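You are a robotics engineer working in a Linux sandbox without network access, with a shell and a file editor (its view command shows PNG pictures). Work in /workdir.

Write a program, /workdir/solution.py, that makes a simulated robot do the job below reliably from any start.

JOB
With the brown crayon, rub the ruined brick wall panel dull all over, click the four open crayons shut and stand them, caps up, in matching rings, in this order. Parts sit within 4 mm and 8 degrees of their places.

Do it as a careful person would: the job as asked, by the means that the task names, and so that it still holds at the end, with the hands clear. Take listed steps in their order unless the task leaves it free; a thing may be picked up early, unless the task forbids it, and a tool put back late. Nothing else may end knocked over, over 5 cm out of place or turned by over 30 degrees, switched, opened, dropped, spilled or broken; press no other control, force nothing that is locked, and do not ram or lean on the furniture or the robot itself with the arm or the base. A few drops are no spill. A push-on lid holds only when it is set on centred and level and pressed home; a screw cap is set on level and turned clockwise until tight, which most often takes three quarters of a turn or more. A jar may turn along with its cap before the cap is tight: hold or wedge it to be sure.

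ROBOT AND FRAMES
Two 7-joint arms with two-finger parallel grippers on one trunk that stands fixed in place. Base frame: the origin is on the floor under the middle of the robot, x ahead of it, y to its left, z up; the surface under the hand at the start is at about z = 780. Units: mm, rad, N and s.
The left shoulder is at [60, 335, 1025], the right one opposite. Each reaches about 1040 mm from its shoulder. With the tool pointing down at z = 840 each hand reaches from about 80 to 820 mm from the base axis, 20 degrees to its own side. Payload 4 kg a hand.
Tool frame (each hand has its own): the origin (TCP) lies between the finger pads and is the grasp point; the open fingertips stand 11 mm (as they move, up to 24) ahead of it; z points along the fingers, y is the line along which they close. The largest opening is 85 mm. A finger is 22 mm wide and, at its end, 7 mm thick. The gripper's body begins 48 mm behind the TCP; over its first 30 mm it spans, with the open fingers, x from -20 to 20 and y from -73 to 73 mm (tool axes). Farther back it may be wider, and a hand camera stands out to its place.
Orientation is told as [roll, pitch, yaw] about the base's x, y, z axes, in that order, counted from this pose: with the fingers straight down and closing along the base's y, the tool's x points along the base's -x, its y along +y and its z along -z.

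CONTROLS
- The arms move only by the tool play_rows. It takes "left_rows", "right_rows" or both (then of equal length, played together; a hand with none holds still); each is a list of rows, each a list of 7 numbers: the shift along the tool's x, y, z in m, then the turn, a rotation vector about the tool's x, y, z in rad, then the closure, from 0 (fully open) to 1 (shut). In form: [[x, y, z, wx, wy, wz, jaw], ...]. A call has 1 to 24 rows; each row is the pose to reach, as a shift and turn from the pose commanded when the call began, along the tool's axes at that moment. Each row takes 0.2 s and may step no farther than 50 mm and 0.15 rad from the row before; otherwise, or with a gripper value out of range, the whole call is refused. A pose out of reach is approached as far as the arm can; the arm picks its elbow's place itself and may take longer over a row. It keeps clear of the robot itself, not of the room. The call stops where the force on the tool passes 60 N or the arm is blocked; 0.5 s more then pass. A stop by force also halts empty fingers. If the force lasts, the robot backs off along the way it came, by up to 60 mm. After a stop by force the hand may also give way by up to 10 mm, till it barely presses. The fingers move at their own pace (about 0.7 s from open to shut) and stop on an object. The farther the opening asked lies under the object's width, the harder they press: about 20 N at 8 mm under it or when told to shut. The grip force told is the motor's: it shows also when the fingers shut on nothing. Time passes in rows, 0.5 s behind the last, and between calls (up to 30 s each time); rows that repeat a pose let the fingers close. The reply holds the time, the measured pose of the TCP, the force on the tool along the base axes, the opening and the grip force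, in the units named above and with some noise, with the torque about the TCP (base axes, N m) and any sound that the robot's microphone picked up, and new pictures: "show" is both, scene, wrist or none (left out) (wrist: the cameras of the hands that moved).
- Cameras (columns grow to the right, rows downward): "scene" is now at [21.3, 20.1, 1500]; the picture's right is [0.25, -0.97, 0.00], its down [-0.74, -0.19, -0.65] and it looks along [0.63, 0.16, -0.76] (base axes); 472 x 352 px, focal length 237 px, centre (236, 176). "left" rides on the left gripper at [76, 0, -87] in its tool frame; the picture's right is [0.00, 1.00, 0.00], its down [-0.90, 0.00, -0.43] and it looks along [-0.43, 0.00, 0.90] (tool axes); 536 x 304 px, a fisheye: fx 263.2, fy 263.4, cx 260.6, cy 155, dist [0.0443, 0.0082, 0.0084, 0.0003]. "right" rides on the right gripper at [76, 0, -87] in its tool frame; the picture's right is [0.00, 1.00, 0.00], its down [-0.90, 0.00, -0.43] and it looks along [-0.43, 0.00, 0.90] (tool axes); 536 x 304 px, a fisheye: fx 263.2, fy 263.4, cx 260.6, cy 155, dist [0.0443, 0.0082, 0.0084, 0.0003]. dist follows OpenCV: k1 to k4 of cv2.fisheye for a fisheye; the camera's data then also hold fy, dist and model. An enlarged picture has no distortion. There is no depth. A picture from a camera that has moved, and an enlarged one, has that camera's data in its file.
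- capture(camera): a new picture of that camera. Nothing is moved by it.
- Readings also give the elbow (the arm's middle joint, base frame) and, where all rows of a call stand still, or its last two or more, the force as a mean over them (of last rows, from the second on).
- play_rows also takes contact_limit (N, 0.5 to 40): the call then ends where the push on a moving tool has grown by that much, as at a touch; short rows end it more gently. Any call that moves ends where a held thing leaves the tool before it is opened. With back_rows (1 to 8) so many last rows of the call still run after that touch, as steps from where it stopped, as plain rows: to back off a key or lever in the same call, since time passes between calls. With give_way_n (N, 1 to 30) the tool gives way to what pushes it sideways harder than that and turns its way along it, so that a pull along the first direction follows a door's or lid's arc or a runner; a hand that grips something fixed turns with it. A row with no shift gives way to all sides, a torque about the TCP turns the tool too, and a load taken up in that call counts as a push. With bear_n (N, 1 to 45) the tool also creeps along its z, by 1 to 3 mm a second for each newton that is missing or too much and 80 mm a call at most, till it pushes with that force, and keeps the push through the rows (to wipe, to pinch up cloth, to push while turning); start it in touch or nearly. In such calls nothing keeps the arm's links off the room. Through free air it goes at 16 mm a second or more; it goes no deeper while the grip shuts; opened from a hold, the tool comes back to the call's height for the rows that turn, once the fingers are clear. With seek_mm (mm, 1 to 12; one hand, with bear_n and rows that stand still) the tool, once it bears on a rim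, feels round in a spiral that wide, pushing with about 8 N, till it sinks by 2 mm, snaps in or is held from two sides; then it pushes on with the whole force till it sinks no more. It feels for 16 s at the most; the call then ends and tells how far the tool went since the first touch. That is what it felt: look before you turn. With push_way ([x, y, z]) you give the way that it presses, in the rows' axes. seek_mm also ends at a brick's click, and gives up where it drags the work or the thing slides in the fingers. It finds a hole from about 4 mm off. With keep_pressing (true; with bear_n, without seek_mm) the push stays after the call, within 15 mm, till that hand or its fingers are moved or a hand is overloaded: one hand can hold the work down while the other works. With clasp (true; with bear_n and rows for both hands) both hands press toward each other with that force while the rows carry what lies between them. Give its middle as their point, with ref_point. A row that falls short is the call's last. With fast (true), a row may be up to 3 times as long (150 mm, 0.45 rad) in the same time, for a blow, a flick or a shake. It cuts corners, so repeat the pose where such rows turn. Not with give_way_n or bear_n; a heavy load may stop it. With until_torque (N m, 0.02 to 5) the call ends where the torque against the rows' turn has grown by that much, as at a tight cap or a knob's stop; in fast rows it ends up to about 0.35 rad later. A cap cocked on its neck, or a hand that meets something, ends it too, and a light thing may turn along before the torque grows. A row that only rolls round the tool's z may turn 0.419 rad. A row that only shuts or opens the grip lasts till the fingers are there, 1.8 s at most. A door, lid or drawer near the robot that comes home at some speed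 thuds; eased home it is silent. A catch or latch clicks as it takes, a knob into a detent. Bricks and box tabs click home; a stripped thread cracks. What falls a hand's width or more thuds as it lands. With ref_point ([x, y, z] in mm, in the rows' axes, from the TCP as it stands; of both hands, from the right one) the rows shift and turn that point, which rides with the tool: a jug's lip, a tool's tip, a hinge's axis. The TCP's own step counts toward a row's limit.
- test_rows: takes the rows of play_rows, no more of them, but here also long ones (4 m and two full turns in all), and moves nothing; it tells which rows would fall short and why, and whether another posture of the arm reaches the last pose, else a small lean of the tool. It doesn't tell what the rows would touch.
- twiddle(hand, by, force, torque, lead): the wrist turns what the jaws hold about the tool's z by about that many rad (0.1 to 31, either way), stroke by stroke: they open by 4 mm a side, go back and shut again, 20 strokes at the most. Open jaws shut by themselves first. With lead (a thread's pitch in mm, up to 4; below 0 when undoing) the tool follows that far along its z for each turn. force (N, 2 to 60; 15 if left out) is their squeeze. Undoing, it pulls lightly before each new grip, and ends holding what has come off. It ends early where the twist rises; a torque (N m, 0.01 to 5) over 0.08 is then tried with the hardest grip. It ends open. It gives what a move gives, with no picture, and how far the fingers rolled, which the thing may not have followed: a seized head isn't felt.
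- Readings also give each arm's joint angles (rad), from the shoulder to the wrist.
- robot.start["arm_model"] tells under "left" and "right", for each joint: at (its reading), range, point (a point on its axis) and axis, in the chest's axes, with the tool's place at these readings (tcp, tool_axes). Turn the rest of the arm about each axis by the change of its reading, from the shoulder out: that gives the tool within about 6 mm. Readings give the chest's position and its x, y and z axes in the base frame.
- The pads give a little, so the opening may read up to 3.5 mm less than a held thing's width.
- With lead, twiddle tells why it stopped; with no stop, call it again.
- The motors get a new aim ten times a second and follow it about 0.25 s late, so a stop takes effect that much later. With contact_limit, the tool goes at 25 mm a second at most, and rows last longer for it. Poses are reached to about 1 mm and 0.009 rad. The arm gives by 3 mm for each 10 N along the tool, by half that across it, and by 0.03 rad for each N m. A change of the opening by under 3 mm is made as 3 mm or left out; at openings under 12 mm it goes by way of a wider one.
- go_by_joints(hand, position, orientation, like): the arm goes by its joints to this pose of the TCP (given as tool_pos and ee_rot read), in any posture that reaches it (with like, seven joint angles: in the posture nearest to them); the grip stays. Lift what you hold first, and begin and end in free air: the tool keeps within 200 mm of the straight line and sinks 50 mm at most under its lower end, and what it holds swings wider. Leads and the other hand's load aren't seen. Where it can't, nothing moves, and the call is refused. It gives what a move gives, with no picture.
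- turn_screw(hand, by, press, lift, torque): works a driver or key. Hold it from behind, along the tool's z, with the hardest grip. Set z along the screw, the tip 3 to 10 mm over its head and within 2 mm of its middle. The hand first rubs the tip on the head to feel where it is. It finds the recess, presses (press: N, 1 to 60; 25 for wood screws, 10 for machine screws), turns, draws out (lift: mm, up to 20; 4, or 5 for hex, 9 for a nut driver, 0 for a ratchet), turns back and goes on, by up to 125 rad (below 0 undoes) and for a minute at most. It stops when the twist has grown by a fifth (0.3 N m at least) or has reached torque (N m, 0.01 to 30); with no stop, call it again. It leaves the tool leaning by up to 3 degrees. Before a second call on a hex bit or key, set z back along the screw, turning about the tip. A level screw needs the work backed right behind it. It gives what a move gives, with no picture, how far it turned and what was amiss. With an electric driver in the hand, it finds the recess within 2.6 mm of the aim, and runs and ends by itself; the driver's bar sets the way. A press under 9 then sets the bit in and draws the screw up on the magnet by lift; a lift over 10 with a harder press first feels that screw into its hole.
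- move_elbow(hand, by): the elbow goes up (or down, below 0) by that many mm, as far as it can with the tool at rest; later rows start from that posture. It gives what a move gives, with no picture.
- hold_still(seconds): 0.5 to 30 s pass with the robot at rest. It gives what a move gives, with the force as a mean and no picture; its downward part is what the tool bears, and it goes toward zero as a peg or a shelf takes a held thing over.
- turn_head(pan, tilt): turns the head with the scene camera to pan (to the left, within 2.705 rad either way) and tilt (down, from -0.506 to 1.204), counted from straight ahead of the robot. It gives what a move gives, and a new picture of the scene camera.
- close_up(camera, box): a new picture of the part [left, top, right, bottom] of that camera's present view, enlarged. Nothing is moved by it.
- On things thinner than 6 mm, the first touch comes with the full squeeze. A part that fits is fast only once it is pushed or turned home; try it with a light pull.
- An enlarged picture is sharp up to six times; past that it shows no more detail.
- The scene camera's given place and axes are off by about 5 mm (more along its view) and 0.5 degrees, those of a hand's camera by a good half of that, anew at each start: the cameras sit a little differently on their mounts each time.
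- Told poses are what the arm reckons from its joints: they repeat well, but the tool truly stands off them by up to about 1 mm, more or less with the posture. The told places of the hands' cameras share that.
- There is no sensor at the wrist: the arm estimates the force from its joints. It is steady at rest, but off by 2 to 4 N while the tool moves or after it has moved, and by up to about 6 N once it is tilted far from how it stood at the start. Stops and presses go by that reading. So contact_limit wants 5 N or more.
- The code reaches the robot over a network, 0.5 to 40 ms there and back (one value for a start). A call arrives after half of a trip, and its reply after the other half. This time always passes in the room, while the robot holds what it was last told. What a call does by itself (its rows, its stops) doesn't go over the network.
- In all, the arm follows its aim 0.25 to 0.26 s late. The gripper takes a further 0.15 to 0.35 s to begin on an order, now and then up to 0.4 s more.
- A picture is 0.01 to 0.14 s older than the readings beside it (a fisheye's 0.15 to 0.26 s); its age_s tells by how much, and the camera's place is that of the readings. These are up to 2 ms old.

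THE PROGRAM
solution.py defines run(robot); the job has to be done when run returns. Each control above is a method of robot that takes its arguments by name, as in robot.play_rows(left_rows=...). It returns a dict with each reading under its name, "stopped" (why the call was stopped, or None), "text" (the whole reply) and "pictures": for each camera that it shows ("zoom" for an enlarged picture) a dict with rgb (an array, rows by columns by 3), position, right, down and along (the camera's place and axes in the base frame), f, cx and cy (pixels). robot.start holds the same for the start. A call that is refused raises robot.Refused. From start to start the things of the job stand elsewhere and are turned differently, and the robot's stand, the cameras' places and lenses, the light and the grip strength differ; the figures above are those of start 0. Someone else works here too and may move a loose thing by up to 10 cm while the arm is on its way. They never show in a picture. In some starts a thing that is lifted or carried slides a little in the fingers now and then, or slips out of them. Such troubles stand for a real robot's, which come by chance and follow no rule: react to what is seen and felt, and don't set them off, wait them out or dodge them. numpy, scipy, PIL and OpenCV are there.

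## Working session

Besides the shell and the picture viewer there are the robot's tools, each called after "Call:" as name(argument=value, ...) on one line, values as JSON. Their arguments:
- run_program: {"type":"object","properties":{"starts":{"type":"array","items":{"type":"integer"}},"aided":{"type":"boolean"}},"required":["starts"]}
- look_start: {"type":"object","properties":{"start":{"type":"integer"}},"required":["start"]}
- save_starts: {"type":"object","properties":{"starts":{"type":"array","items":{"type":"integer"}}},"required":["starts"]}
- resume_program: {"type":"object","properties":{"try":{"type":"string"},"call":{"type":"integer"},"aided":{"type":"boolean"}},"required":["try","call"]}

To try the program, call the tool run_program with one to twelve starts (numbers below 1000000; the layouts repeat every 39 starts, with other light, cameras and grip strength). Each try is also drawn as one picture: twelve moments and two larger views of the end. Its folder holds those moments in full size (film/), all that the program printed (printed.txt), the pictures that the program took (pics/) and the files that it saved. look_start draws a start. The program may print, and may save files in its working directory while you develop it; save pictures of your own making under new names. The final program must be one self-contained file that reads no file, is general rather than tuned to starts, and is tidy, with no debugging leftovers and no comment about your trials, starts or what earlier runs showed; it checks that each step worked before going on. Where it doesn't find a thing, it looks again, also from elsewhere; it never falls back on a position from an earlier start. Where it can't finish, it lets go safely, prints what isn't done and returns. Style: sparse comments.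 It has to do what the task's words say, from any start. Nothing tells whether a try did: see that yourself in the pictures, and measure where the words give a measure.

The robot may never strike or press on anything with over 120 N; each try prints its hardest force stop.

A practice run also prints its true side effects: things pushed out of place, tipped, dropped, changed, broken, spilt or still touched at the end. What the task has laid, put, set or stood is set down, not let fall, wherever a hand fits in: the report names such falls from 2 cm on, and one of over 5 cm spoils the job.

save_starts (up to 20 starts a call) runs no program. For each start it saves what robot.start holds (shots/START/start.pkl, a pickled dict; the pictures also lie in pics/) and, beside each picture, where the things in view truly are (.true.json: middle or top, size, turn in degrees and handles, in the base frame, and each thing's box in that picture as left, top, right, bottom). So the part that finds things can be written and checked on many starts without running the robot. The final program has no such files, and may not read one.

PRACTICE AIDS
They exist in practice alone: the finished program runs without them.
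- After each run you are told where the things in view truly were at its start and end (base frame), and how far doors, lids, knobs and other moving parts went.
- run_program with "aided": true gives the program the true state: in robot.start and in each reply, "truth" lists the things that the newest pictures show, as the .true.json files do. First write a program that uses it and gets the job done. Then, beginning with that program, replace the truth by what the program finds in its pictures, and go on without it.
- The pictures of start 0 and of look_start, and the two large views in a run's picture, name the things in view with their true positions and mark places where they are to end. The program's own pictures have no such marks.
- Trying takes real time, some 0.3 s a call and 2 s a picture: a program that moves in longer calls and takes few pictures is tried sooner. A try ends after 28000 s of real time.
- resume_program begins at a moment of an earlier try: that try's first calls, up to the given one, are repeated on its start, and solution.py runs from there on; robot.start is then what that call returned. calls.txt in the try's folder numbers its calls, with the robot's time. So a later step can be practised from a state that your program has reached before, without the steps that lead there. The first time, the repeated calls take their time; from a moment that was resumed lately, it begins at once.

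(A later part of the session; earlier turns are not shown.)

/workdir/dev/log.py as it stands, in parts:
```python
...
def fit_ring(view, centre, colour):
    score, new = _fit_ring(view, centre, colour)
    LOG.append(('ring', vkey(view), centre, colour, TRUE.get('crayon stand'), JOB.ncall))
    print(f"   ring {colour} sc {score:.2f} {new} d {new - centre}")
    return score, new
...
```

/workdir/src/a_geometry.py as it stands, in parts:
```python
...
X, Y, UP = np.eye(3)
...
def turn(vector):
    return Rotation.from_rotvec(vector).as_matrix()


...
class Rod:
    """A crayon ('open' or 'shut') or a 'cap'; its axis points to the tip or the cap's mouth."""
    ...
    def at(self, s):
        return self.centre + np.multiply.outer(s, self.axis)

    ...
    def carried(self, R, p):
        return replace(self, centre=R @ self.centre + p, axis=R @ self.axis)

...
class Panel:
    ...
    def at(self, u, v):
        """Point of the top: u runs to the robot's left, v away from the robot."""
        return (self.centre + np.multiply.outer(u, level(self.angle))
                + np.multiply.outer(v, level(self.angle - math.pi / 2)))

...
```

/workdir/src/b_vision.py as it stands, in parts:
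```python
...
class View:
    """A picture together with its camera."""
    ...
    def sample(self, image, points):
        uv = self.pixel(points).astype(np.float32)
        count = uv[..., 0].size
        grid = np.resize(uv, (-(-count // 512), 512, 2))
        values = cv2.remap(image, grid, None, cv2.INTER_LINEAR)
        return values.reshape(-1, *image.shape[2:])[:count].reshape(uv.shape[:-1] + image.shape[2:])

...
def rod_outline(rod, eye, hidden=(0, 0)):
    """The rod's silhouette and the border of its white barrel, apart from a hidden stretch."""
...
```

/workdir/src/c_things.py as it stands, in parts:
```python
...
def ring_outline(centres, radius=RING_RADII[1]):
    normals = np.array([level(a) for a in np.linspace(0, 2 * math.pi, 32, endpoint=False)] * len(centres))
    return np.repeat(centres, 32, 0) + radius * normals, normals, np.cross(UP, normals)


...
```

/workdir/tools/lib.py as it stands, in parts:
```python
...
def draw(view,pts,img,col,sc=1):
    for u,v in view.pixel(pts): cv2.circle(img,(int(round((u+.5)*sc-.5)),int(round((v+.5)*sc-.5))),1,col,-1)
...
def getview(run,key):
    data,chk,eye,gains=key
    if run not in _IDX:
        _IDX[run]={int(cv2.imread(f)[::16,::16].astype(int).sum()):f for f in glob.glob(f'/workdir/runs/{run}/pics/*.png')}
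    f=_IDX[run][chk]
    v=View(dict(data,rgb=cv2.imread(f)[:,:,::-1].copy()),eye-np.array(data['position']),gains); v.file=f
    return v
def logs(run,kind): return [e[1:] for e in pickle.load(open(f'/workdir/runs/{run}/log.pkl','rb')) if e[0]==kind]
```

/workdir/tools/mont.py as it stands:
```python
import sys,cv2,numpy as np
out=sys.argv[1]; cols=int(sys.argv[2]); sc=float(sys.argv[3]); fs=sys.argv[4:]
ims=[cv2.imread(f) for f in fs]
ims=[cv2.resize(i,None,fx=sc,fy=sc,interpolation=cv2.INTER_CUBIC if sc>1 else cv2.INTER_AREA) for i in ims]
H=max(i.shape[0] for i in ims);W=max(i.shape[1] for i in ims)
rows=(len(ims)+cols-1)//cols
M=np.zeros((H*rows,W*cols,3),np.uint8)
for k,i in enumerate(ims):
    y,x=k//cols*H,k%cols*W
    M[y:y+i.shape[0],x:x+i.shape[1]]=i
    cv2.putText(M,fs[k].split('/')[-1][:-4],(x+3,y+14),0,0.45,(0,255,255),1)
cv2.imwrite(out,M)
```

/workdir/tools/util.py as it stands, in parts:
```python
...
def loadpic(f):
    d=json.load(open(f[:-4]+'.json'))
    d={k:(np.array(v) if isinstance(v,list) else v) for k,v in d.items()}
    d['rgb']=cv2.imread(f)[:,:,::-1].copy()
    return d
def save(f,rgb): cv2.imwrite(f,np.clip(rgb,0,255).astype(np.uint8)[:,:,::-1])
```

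View /workdir/runs/022_start4/film.png

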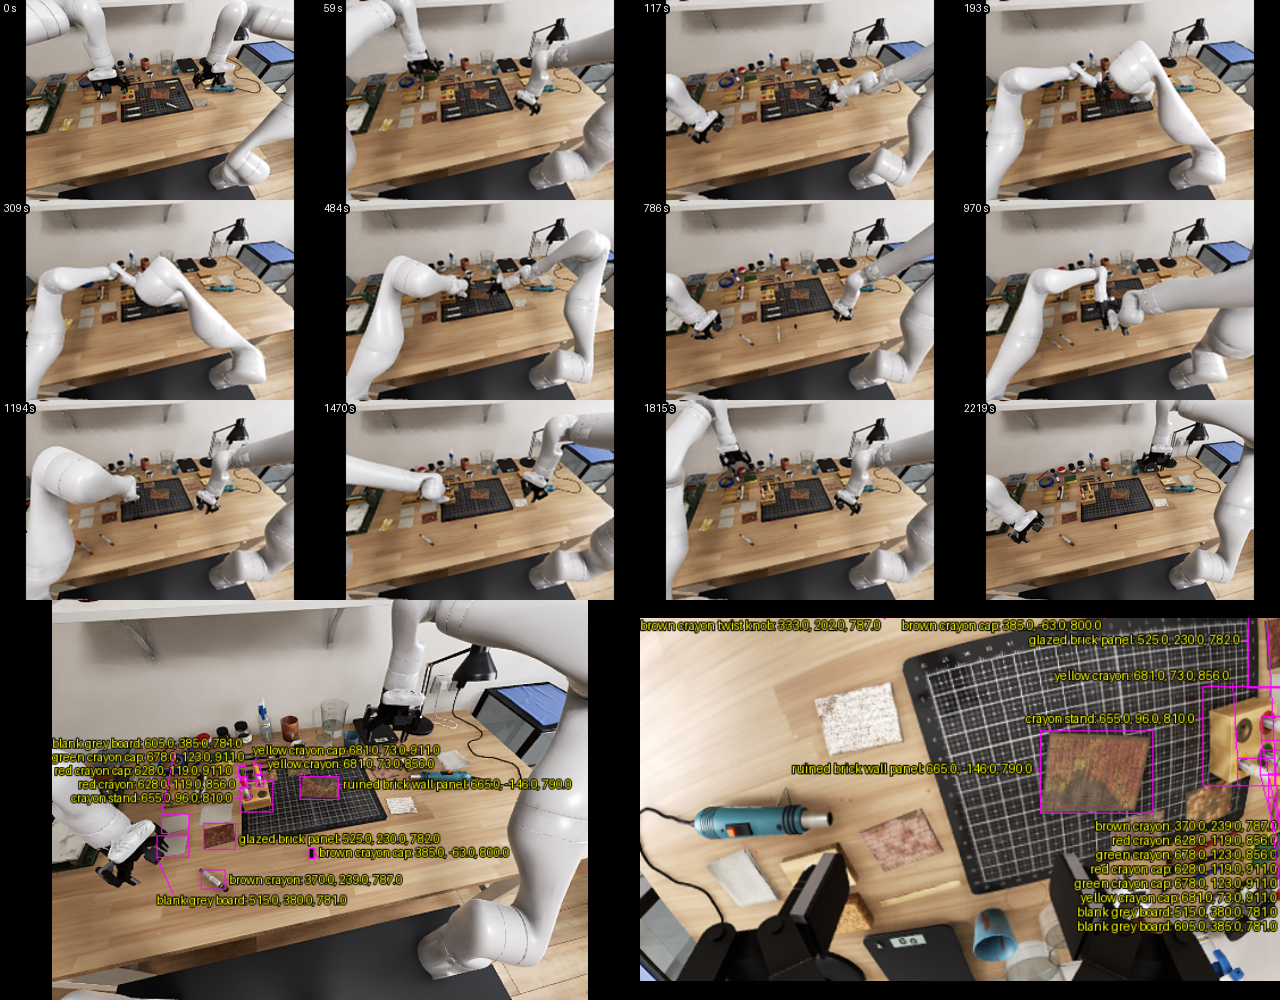

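```bash
cd /workdir && sed -n 60,260p runs/022_start4/calls.txt | grep -i "capture" | head -20; ls runs/022_start4/pics | sed -n 1,90p | tr '\n' ' '; cat shots/4/pics/*scene*.true.json | head -c 3000
```

```text
68 151.2 s capture
86 201.0 s capture
102 246.0 s capture
114 276.2 s capture
130 321.3 s capture
138 336.4 s capture
173 400.1 s capture
191 450.3 s capture
202 477.0 s capture
211 496.4 s capture
227 542.2 s capture
243 587.9 s capture
000_left.json 000_left.png 000_right.json 000_right.png 000_scene.json 000_scene.png 005_zoom.json 005_zoom.png 009_left.json 009_left.png 013_zoom.json 013_zoom.png 017_right.json 017_right.png 023_left.json 023_left.png 024_zoom.json 024_zoom.png 025_zoom.json 025_zoom.png 026_zoom.json 026_zoom.png 027_zoom.json 027_zoom.png 029_zoom.json 029_zoom.png 030_zoom.json 030_zoom.png 032_zoom.json 032_zoom.png 033_zoom.json 033_zoom.png 034_zoom.json 034_zoom.png 035_zoom.json 035_zoom.png 036_zoom.json 036_zoom.png 042_right.json 042_right.png 043_zoom.json 043_zoom.png 044_zoom.json 044_zoom.png 045_zoom.json 045_zoom.png 047_zoom.json 047_zoom.png 053_left.json 053_left.png 059_right.json 059_right.png 060_zoom.json 060_zoom.png 067_zoom.json 067_zoom.png 082_zoom.json 082_zoom.png 088_left.json 088_left.png 091_zoom.json 091_zoom.png 1001_right.json 1001_right.png 1004_right.json 1004_right.png 1007_right.json 1007_right.png 1011_right.json 1011_right.png 1014_right.json 1014_right.png 1017_right.json 1017_right.png 1020_right.json 1020_right.png 1024_left.json 1024_left.png 1025_zoom.json 1025_zoom.png 1028_left.json 1028_left.png 1029_zoom.json 1029_zoom.png 1032_left.json 1032_left.png 1035_left.json 1035_left.png 1038_left.json 1038_left.png {"time_s": 0.0, "things": [{"name": "brown crayon", "centre": [529.0, -204.0, 794.0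], "size": [14.0, 14.0, 85.0], "yaw": -128.0, "tilt": 90, "foot_top_z": [786.0, 801.0], "box": [246, 181, 266, 191]}, {"name": "ruined brick wall panel", "centre": [663.0, -145.0, 790.0], "size": [146.0, 110.0, 6.0], "yaw": -104.0, "tilt": 0, "foot_top_z": [786.0, 793.0], "box": [218, 155, 252, 175]}, {"name": "crayon stand", "centre": [660.0, 95.0, 810.0], "size": [98.0, 98.0, 48.0], "yaw": -90.0, "tilt": 0, "foot_top_z": [786.0, 834.0], "box": [167, 157, 193, 184]}, {"name": "red crayon", "centre": [555.0, 65.0, 794.0], "size": [14.0, 14.0, 85.0], "yaw": 0.0, "tilt": 90, "foot_top_z": [786.0, 801.0], "box": [178, 188, 200, 195]}, {"name": "green crayon", "centre": [500.0, 65.0, 794.0], "size": [14.0, 14.0, 85.0], "yaw": 0.0, "tilt": 90, "foot_top_z": [786.0, 801.0], "box": [179, 200, 202, 207]}, {"name": "yellow crayon", "centre": [775.0, -270.0, 794.0], "size": [14.0, 14.0, 85.0], "yaw": 0.0, "tilt": 90, "foot_top_z": [786.0, 801.0], "box": [247, 141, 265, 146]}, {"name": "red crayon cap", "centre": [630.0, -10.0, 794.0], "size": [15.0, 15.0, 40.0], "yaw": 90.0, "tilt": 90, "foot_top_z": [786.0, 801.0], "box": [201, 172, 211, 177]}, {"name": "brown crayon cap", "centre": [630.0, -290.0, 806.0], "size": [15.0, 15.0, 40.0], "yaw": -90.0, "tilt": 0, "foot_top_z": [786.0, 826.0]}, {"name": "green crayon cap", "centre": [515.0, -60.0, 794.0], "size": [15.0, 15.0, 40.0], "yaw": 90.0, "tilt": 90, "foot_top_z": [786.0, 801.0], "box": [217, 192, 227, 197]}, {"name": "yellow crayon cap", "centre": [700.0, -260.0, 794.0], "size": [15.0, 15.0, 40.0], "yaw": 90.0, "tilt": 90, "foot_top_z": [786.0, 801.0]}, {"name": "brown crayon twist knob", "centre": [497.0, -244.0, 794.0], "handles": [[497.0, -244.0, 794.0]], "moves": "turns", "axis": [0.63, 0.78, 0.0], "pivot": [491.0, -251.0,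 794.0], "now": 1260.0, "shut_open": [0.0, 1260.0]}, {"name": "green crayon twist knob", "centre": [500.0, 117.0, 794.0], "handles": [[500.0, 117.0, 794.0]], "moves": "turns", "axis": [0.0, -1.0, 0.0], "pivot": [500.0, 126.0, 794.0], "now": 630.0, "shut_open": [0.0, 1260.0]}, {"name": "wet paste panel", "centre": [520.0, -425.0, 782.0], "size": [100.0, 75.0, 4.0], "yaw": -96.0, "tilt": 0, "foot_top_z": [780.0, 784.0], "box": [293, 173, 322, 189]}, {"name": "green crayon stick", "centre": [500.0, 26.0, 794.0], "moves": "slides", "axis": [0.0, -1.0, 0.0], "now": 14.0, "shut_open": [0.0, 28.0]}, {"name": "red crayon twist knob", "centre": [555.0, 117.0, 794.0], "handles": [[555.0, 117.0, 794.0]], "moves": "turns", "axis": [0.0, -1.0, 0.0], "pivot": [555.0, 126.0, 794.0], "now": 630.0, "shut_open": [0.0, 1260.0]}, {"name": "red crayon stick", "centre": [555.0, 26.0, 794.0], "moves": "slides", "axis": [0.0, -1.0, 0.0], "now": 14.0, "shut_open": [0.0, 28.0]}]}
```

```bash
cd /workdir && cat > tools/pv.py <<'E'
exec(open('/workdir/tools/lib.py').read())
import json,os
run=sys.argv[1]; cx,cy,ang=map(float,sys.argv[2].split(',')); names=sys.argv[3:]
P=Panel(np.array([cx,cy,793.]),math.radians(ang))
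u,v=np.meshgrid(np.arange(85,-85,-0.5),np.arange(65,-65,-0.5))
ims=[]
for n in names:
    pic=loadpic(f'/workdir/runs/{run}/pics/{n}.png'); V=View(pic)
    im=np.uint8(np.clip(V.sample(V.rgb,P.at(u,v)),0,1)*255).copy()
    cv2.putText(im,n,(2,12),0,0.45,(255,255,0),1)
    ims.append(im)
while len(ims)%4: ims.append(ims[0]*0)
cv2.imwrite('/tmp/pv.png',np.vstack([np.hstack(ims[i:i+4]) for i in range(0,len(ims),4)])[:,:,::-1])
E
ls runs/022_start4/pics | grep -v json | sort -n | sed -n 24,60p | tr '\n' ' '; cat tools/util.py 2>/dev/null | head -30 || cat dev/util.py
```

```text
047_zoom.png 053_left.png 059_right.png 060_zoom.png 067_zoom.png 082_zoom.png 088_left.png 091_zoom.png 110_left.png 111_zoom.png 130_left.png 131_zoom.png 144_left.png 145_zoom.png 162_left.png 163_zoom.png 171_left.png 177_zoom.png 190_zoom.png 204_zoom.png 209_right.png 212_zoom.png 229_right.png 230_zoom.png 241_right.png 242_zoom.png 251_right.png 252_zoom.png 269_right.png 270_zoom.png 286_right.png 291_zoom.png 305_zoom.png 306_right.png 310_zoom.png 311_right.png 315_right.png import json,cv2,numpy as np,sys
sys.path.insert(0,'/workdir/dev')
def loadpic(f):
    d=json.load(open(f[:-4]+'.json'))
    d={k:(np.array(v) if isinstance(v,list) else v) for k,v in d.items()}
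    d['rgb']=cv2.imread(f)[:,:,::-1].copy()
    return d
def save(f,rgb): cv2.imwrite(f,np.clip(rgb,0,255).astype(np.uint8)[:,:,::-1])
```

```bash
cd /workdir && python3 tools/pv.py 022_start4 664,-145,75.7 082_zoom 088_left 110_left 130_left 144_left 162_left 171_left 204_zoom 209_right 229_right 241_right 251_right 269_right 286_right 306_right 311_right
```

```text
(no output)
```

View /tmp/pv.png

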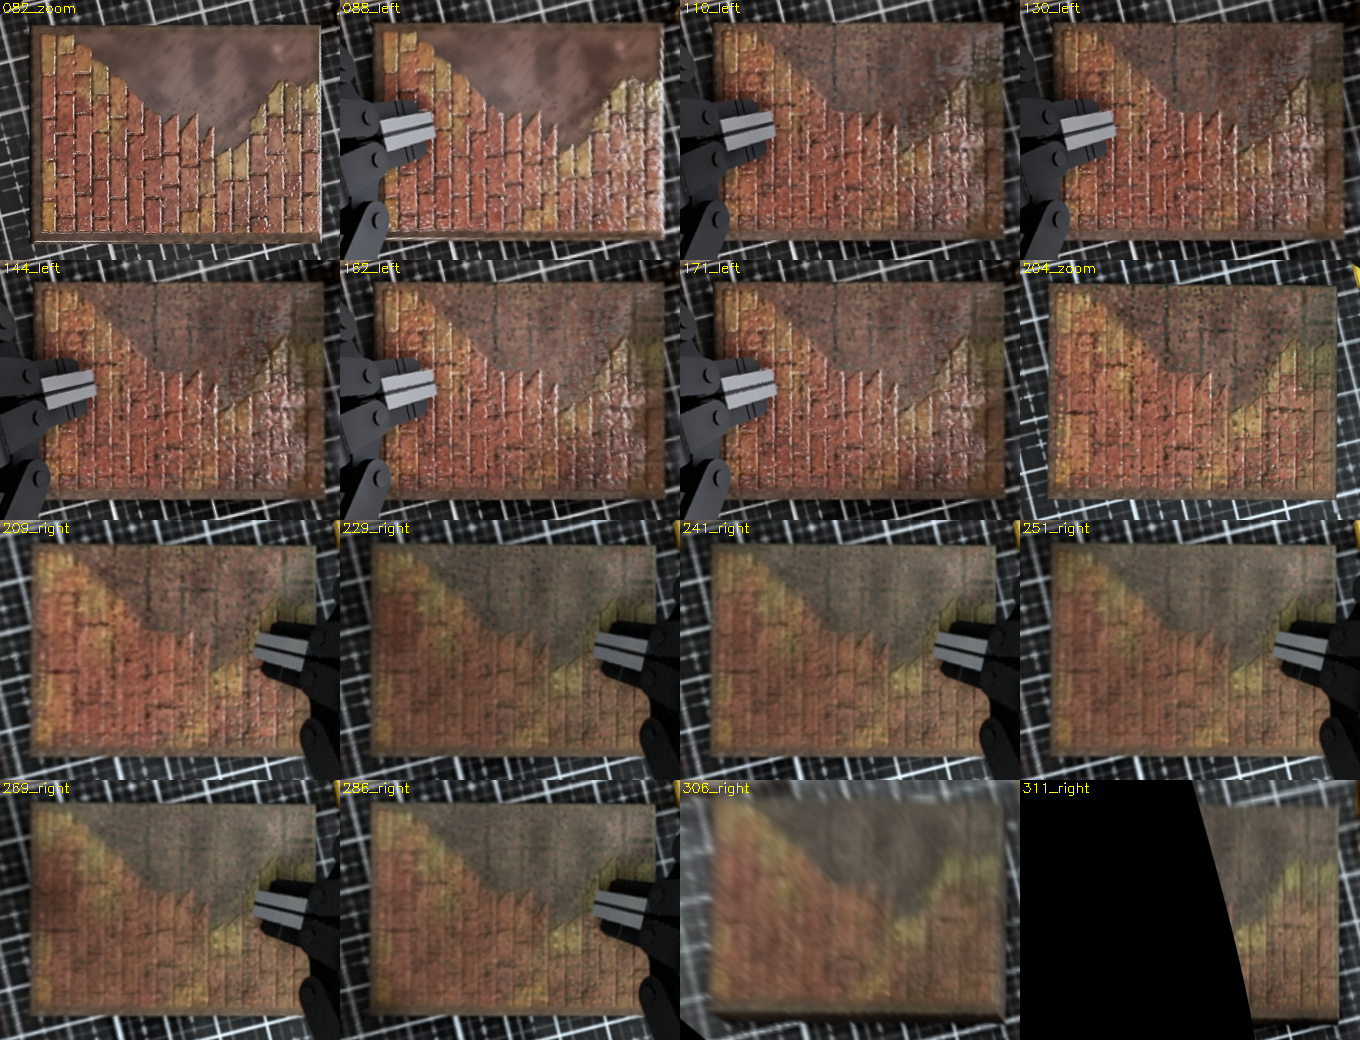

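```bash
cd /workdir && cat > tools/t1.py <<'E'
exec(open('/workdir/tools/lib.py').read())
run='022_start4'
ims=[]
for h,p,R,ks,search,T,n in logs(run,'held'):
    if n in (416,517,458,462,478,377):
        for k in ks:
            v=getview(run,k); im=np.uint8(np.clip(v.rgb,0,1)*255).copy()
            print(n,v.file,im.shape)
            t=Rod(**T).carried(R,p)
            draw(v,rod_outline(t,v.eye)[0],im,(255,0,255))
            im=cv2.resize(im,(400,400)); cv2.putText(im,str(n),(2,14),0,0.5,(255,255,0),1); ims.append(im)
while len(ims)%4: ims.append(ims[0]*0)
save('/tmp/a.png',np.vstack([np.hstack(ims[i:i+4]) for i in range(0,len(ims),4)]))
E
python3 tools/t1.py
```

```text
377 /workdir/runs/022_start4/pics/425_zoom.png (536, 536, 3)
377 /workdir/runs/022_start4/pics/426_zoom.png (536, 536, 3)
377 /workdir/runs/022_start4/pics/426_zoom.png (536, 536, 3)
377 /workdir/runs/022_start4/pics/425_zoom.png (536, 536, 3)
416 /workdir/runs/022_start4/pics/466_zoom.png (536, 536, 3)
458 /workdir/runs/022_start4/pics/509_zoom.png (536, 536, 3)
458 /workdir/runs/022_start4/pics/510_zoom.png (536, 536, 3)
458 /workdir/runs/022_start4/pics/510_zoom.png (536, 536, 3)
458 /workdir/runs/022_start4/pics/509_zoom.png (536, 536, 3)
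462 /workdir/runs/022_start4/pics/513_zoom.png (536, 536, 3)
462 /workdir/runs/022_start4/pics/514_zoom.png (536, 536, 3)
462 /workdir/runs/022_start4/pics/514_zoom.png (536, 536, 3)
462 /workdir/runs/022_start4/pics/513_zoom.png (536, 536, 3)
478 /workdir/runs/022_start4/pics/529_zoom.png (536, 536, 3)
478 /workdir/runs/022_start4/pics/530_zoom.png (536, 536, 3)
478 /workdir/runs/022_start4/pics/530_zoom.png (536, 536, 3)
478 /workdir/runs/022_start4/pics/529_zoom.png (536, 536, 3)
517 /workdir/runs/022_start4/pics/570_zoom.png (536, 536, 3)
```

View /tmp/a.png

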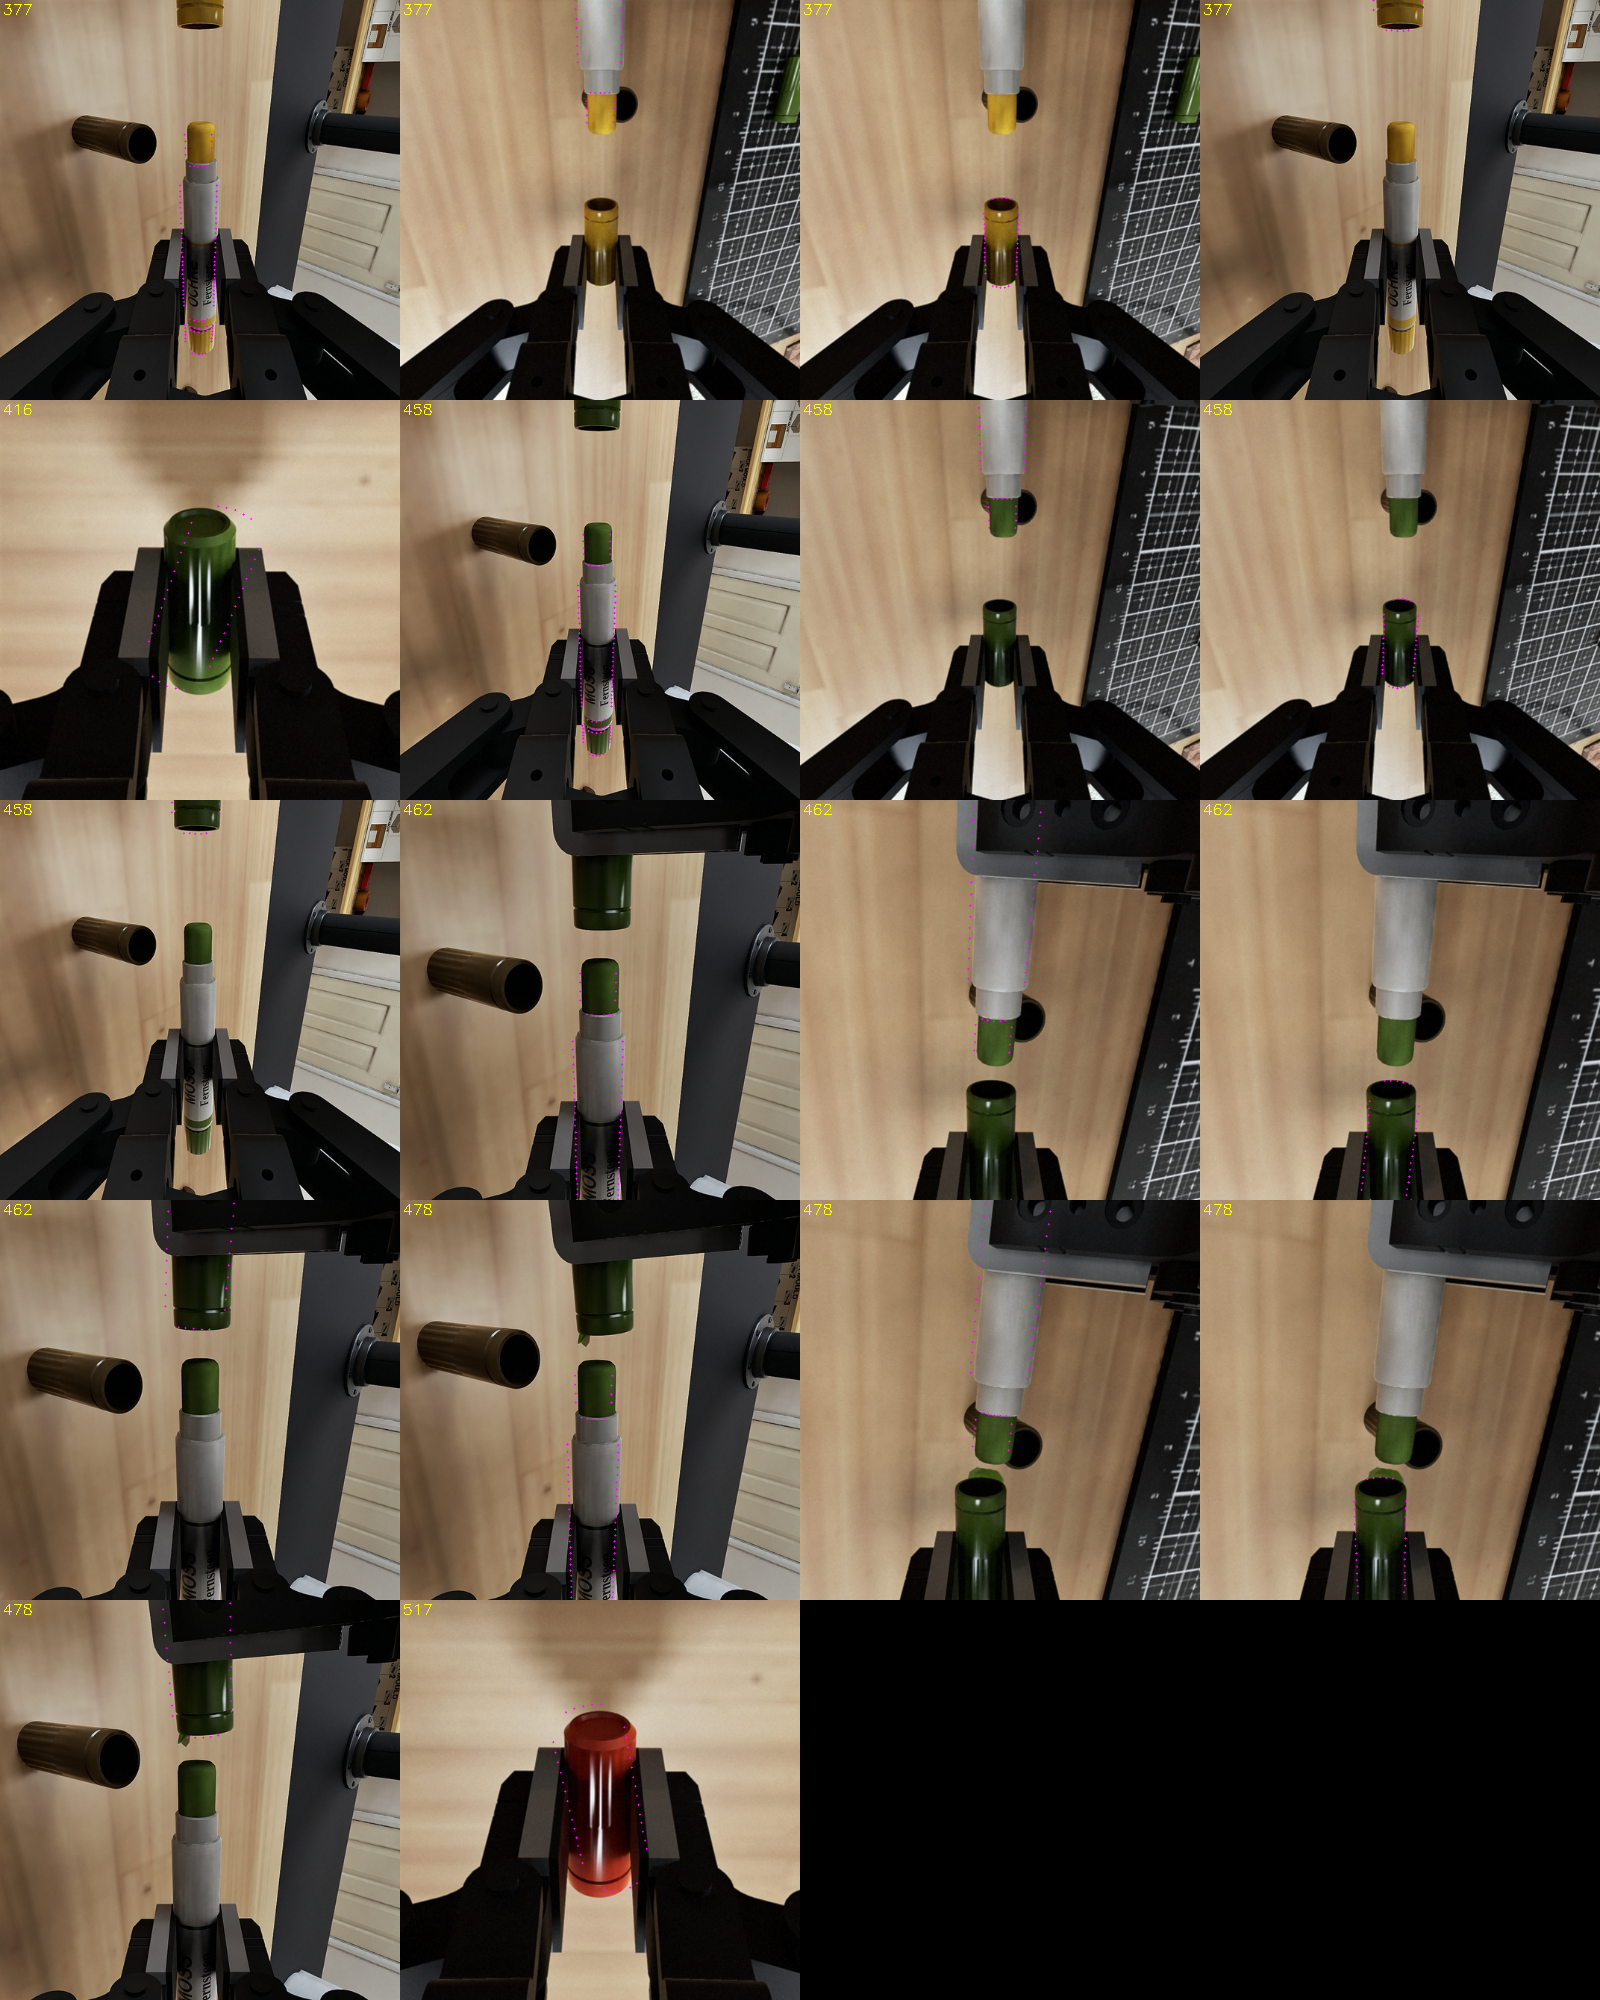

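```bash
cd /workdir && cat > tools/t2.py <<'E'
exec(open('/workdir/tools/lib.py').read())
run='022_start4'
ims=[]
OFF={'green':(25,25),'yellow':(25,-25),'red':(-25,25),'brown':(-25,-25)}
for i,(k,c,col,T,n) in enumerate(logs(run,'ring')):
    v=getview(run,k); im=np.uint8(np.clip(v.rgb,0,1)*255).copy()
    t=np.array(T['centre'],float); t[2]=834; t+=turn(math.radians(T['yaw']+90)*UP)@[*OFF[col],0]
    print(n,col,T['centre'],T['yaw'],'true',t,'fit',fit_ring(v,t,col),'eye',v.eye)
    if i in (0,1,2,4,5,6):
        im=cv2.resize(im,None,fx=1.5,fy=1.5,interpolation=cv2.INTER_CUBIC)
        for r in (9.3,17): draw(v,ring_outline([t],r)[0],im,(255,0,255),1.5)
        ims.append(im)
save('/tmp/a.png',np.vstack([np.hstack(ims[i:i+2]) for i in range(0,4,2)]))
E
python3 tools/t2.py
```

```text
599 green [660.0, 95.0, 810.0] -90.0 true [685. 120. 834.] fit (np.float32(1.0), array([683.45, 118.73, 835.98])) eye [554.19 104.83 953.84]
601 green [660.0, 95.0, 810.0] -90.0 true [685. 120. 834.] fit (np.float32(0.88175917), array([683.68, 118.86, 835.74])) eye [551.05 104.24 947.3 ]
624 yellow [660.0, 95.0, 810.0] -90.0 true [685.  70. 834.] fit (np.float32(0.953027), array([684.46,  68.04, 835.2 ])) eye [555.87  54.24 952.75]
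628 yellow [660.0, 95.0, 810.0] -90.0 true [685.  70. 834.] fit (np.float32(0.80529845), array([684.42,  68.88, 834.97])) eye [553.8   53.53 939.13]
656 red [660.0, 95.0, 810.0] -90.0 true [635. 120. 834.] fit (np.float32(1.0), array([633.18, 118.75, 835.95])) eye [504.56 105.52 951.55]
658 red [660.0, 95.0, 810.0] -90.0 true [635. 120. 834.] fit (np.float32(0.875), array([633.52, 118.89, 835.84])) eye [502.3  103.54 940.14]
667 red [659.0, 95.0, 810.0] -89.0 true [633.57 119.56 834.  ] fit (np.float32(0.87921995), array([632.25, 118.48, 835.79])) eye [500.2  103.34 946.84]
669 red [659.0, 95.0, 810.0] -89.0 true [633.57 119.56 834.  ] fit (np.float32(0.875), array([632.71, 118.55, 835.84])) eye [500.   105.2  943.01]
676 red [658.0, 95.0, 810.0] -89.0 true [632.57 119.56 834.  ] fit (np.float32(0.90625), array([631.69, 118.51, 835.73])) eye [498.93 104.81 948.9 ]
679 red [658.0, 95.0, 810.0] -89.0 true [632.57 119.56 834.  ] fit (np.float32(0.875), array([632.18, 118.49, 835.56])) eye [499.65 106.1  947.77]
712 red [658.0, 95.0, 810.0] -88.0 true [632.14 119.11 834.  ] fit (np.float32(1.0), array([631.21, 118.46, 836.24])) eye [504.79 103.94 953.44]
714 red [658.0, 95.0, 810.0] -88.0 true [632.14 119.11 834.  ] fit (np.float32(0.875), array([631.3 , 118.59, 835.85])) eye [500.49 104.52 938.73]
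721 red [658.0, 95.0, 810.0] -88.0 true [632.14 119.11 834.  ] fit (np.float32(0.8861754), array([630.87, 118.04, 835.52])) eye [498.01 104.24 946.73]
723 red [658.0, 95.0, 810.0] -88.0 true [632.14 119.11 834.  ] fit (np.float32(0.875), array([631.61, 118.45, 835.84])) eye [497.45 103.72 937.35]
732 red [658.0, 95.0, 810.0] -88.0 true [632.14 119.11 834.  ] fit (np.float32(0.875), array([631.44, 118.46, 835.86])) eye [497.77 104.8  943.83]
734 red [658.0, 95.0, 810.0] -88.0 true [632.14 119.11 834.  ] fit (np.float32(0.875), array([631.35, 118.27, 835.85])) eye [497.06 104.03 938.45]
770 red [657.0, 95.0, 810.0] -88.0 true [631.14 119.11 834.  ] fit (np.float32(1.0), array([630.21, 117.88, 836.25])) eye [505.48 103.74 952.85]
773 red [657.0, 95.0, 810.0] -88.0 true [631.14 119.11 834.  ] fit (np.float32(0.875), array([630.19, 117.79, 835.85])) eye [500.42 104.72 941.21]
782 red [657.0, 95.0, 810.0] -87.0 true [630.73 118.66 834.  ] fit (np.float32(0.875), array([630.29, 118.31, 835.59])) eye [497.62 103.32 948.41]
785 red [657.0, 95.0, 810.0] -87.0 true [630.73 118.66 834.  ] fit (np.float32(0.875), array([629.45, 117.38, 835.92])) eye [497.63 103.34 942.71]
791 red [657.0, 95.0, 810.0] -87.0 true [630.73 118.66 834.  ] fit (np.float32(0.875), array([629.76, 118.29, 835.82])) eye [496.04 103.83 948.3 ]
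793 red [657.0, 95.0, 810.0] -87.0 true [630.73 118.66 834.  ] fit (np.float32(0.875), array([630.23, 118.07, 835.8 ])) eye [496.5  104.4  942.01]
829 red [657.0, 95.0, 810.0] -87.0 true [630.73 118.66 834.  ] fit (np.float32(1.0), array([629.69, 117.84, 836.27])) eye [505.38 103.73 953.14]
833 red [657.0, 95.0, 810.0] -87.0 true [630.73 118.66 834.  ] fit (np.float32(0.87802476), array([629.7 , 118.26, 835.93])) eye [498.49 104.98 939.8 ]
840 red [656.0, 96.0, 810.0] -87.0 true [629.73 119.66 834.  ] fit (np.float32(0.90619), array([628.71, 118.49, 835.86])) eye [496.72 103.93 947.62]
844 red [656.0, 96.0, 810.0] -87.0 true [629.73 119.66 834.  ] fit (np.float32(0.875), array([629.04, 118.36, 835.8 ])) eye [497.26 105.12 945.68]
853 red [656.0, 96.0, 810.0] -86.0 true [629.32 119.2  834.  ] fit (np.float32(0.875), array([628.74, 118.44, 835.7 ])) eye [496.57 104.34 951.4 ]
857 red [656.0, 96.0, 810.0] -86.0 true [629.32 119.2  834.  ] fit (np.float32(0.875), array([628.07, 118.09, 835.73])) eye [496.56 103.51 946.17]
891 red [655.0, 96.0, 810.0] -86.0 true [628.32 119.2  834.  ] fit (np.float32(1.0), array([627.58, 118.02, 836.2 ])) eye [504.87 103.93 952.85]
895 red [655.0, 96.0, 810.0] -86.0 true [628.32 119.2  834.  ] fit (np.float32(0.875), array([628.01, 118.63, 835.77])) eye [496.01 103.34 944.33]
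```

View /tmp/a.png

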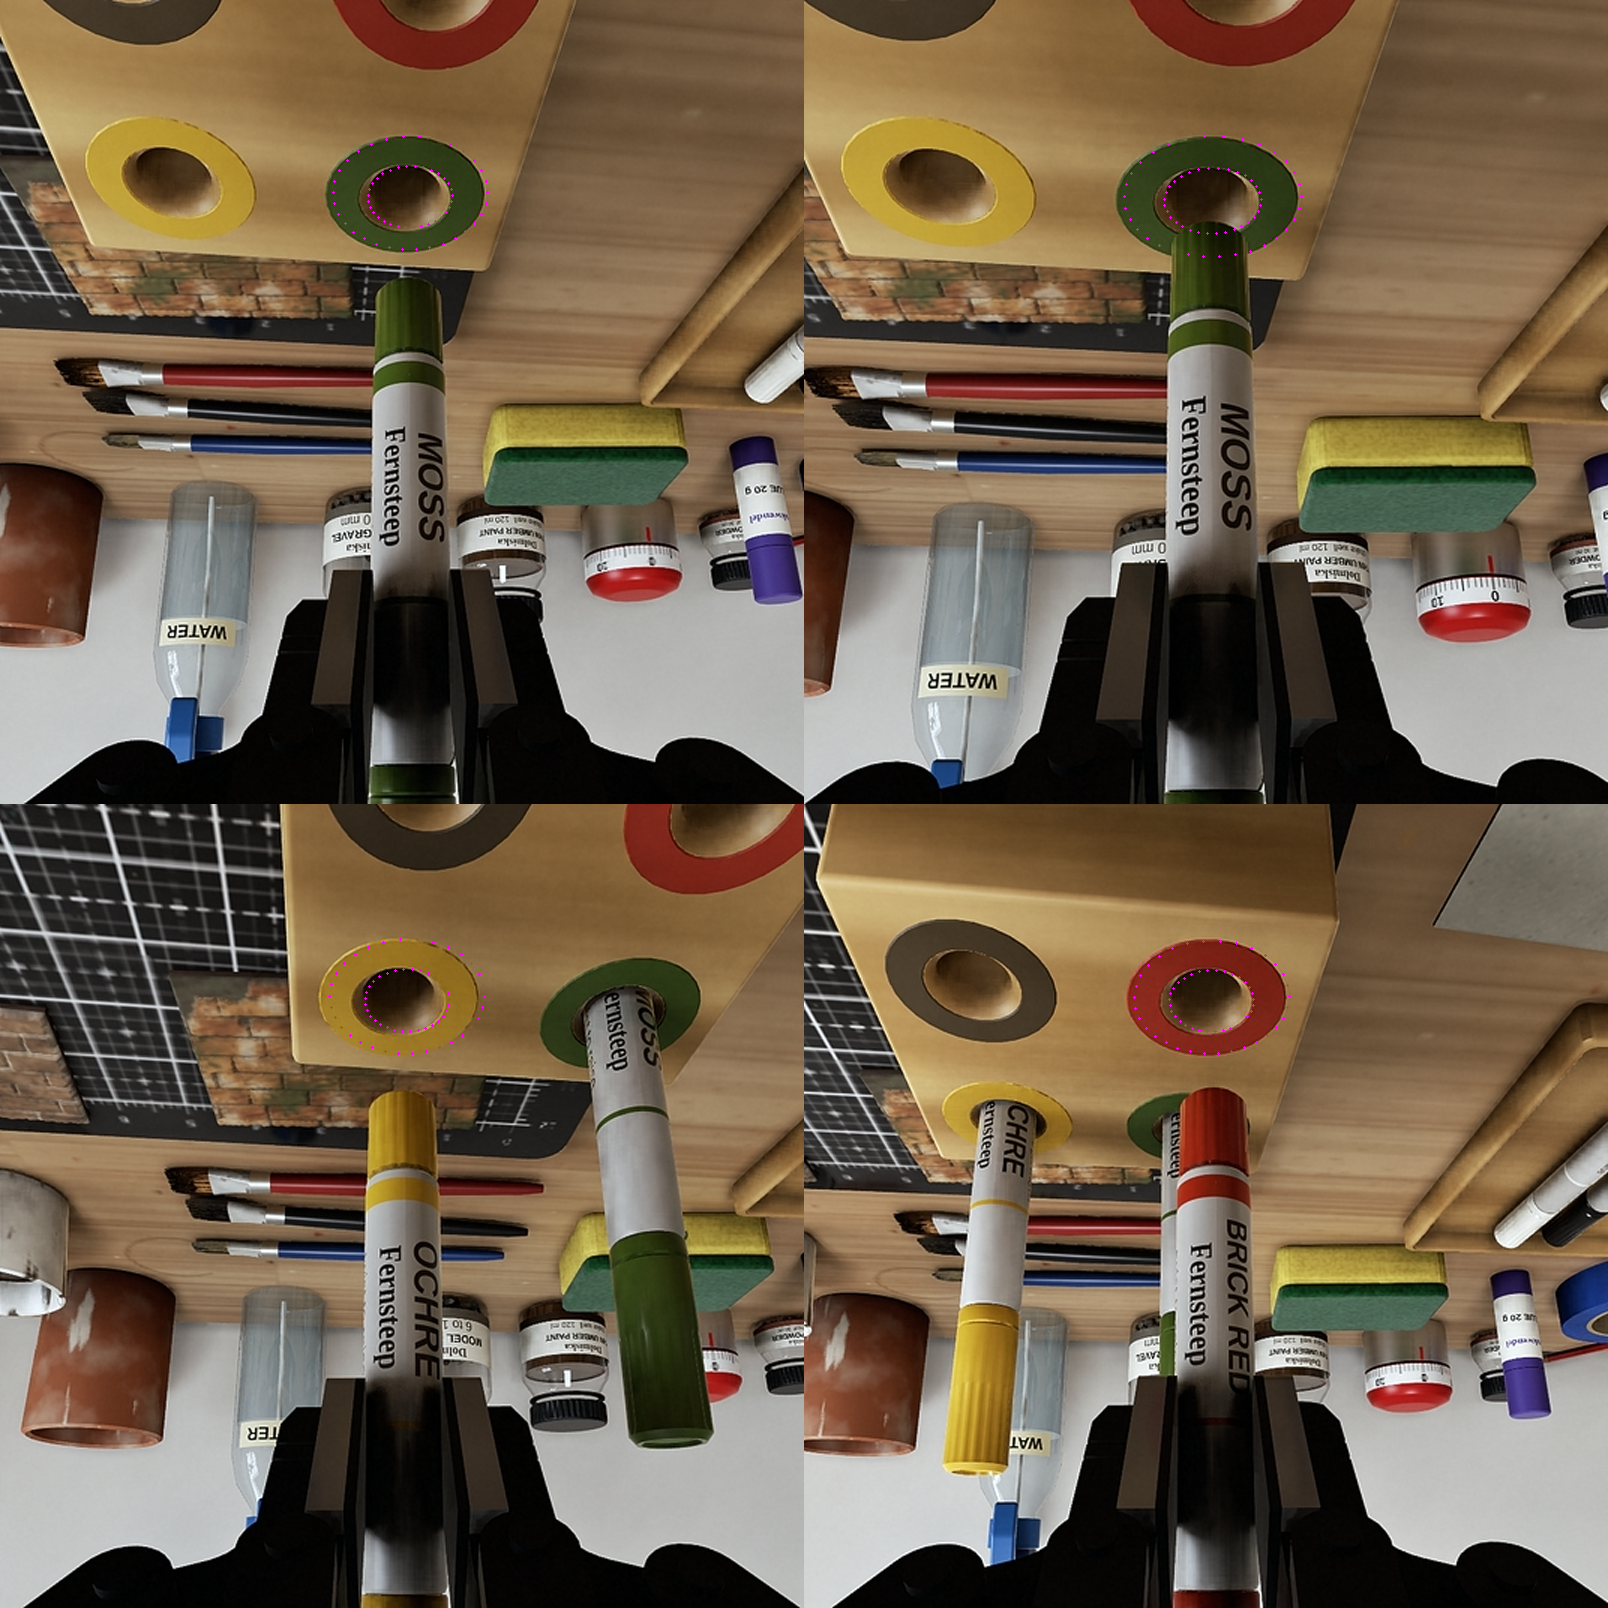

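```bash
cd /workdir && grep -l "pop" runs/*/printed.txt; for r in $(grep -l "pop" runs/*/printed.txt | grep -v 022); do echo $r; grep -B7 -A3 "pop" $r | cut -c1-260; done; sed -n 303,314p runs/022_start4/calls.txt; grep -n -A12 "def push_cap_home" runs/021_start4/solution.py; grep -n "snap" runs/0{0,1}*/printed.txt | head -20 | cut -c1-200
```

```text
runs/022_start4/printed.txt
303 688.1 s close_up
304 689.5 s play_rows
305 690.4 s play_rows
306 691.3 s play_rows
307 693.3 s play_rows
308 694.6 s play_rows
309 696.2 s play_rows
310 697.5 s play_rows
311 698.9 s play_rows
312 700.9 s play_rows
313 705.7 s play_rows
314 705.8 s test_rows
1258:    def push_cap_home(self):
1259-        right = self.right
1260-        for s in (46.0, SHOULDER - 2):
1261-            if right.feel(*self.cap_pose(s), 6.0)['stopped']:
1262-                break
1263-        if self.mouth() > SHOULDER + 9:
1264-            return False
1265-        unloaded, axis = self.left.pos, right.rod.axis
1266-        for limit in (13.0, 19.0, 26.0):
1267-            clicked = bool(right.feel(right.pos + 28 * axis, right.rot, limit).get('heard'))
1268-            right.move(right.pos - 2 * ((self.left.pos - unloaded) @ axis) * axis, step=4.0)
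1269-            if clicked:
1270-                return True
runs/012_start3/printed.txt:33: t=57.2 right p=[374.1, -2.1, 886.7] rpy=[0.351, -0.012, -1.571] F=[-1.2, -9.9, 0.5] M=[0.06, -0.2, -0.02] gap=14.3 g=32.8 ['heard: snap']
runs/014_start3/printed.txt:7:[401.5, -6.0, 869.8] [0.4, -13.0, -1.0] [414.9, 74.4, 881.9] [-1.6, 8.4, 1.7] snap
```

```bash
cd /workdir && P=runs/022_start4/pics && python3 tools/mont.py /tmp/a.png 3 1.0 $P/110_left.png $P/130_left.png $P/162_left.png $P/229_right.png $P/251_right.png $P/269_right.png $P/111_zoom.png $P/163_zoom.png $P/252_zoom.png
```

```text
(no output)
```

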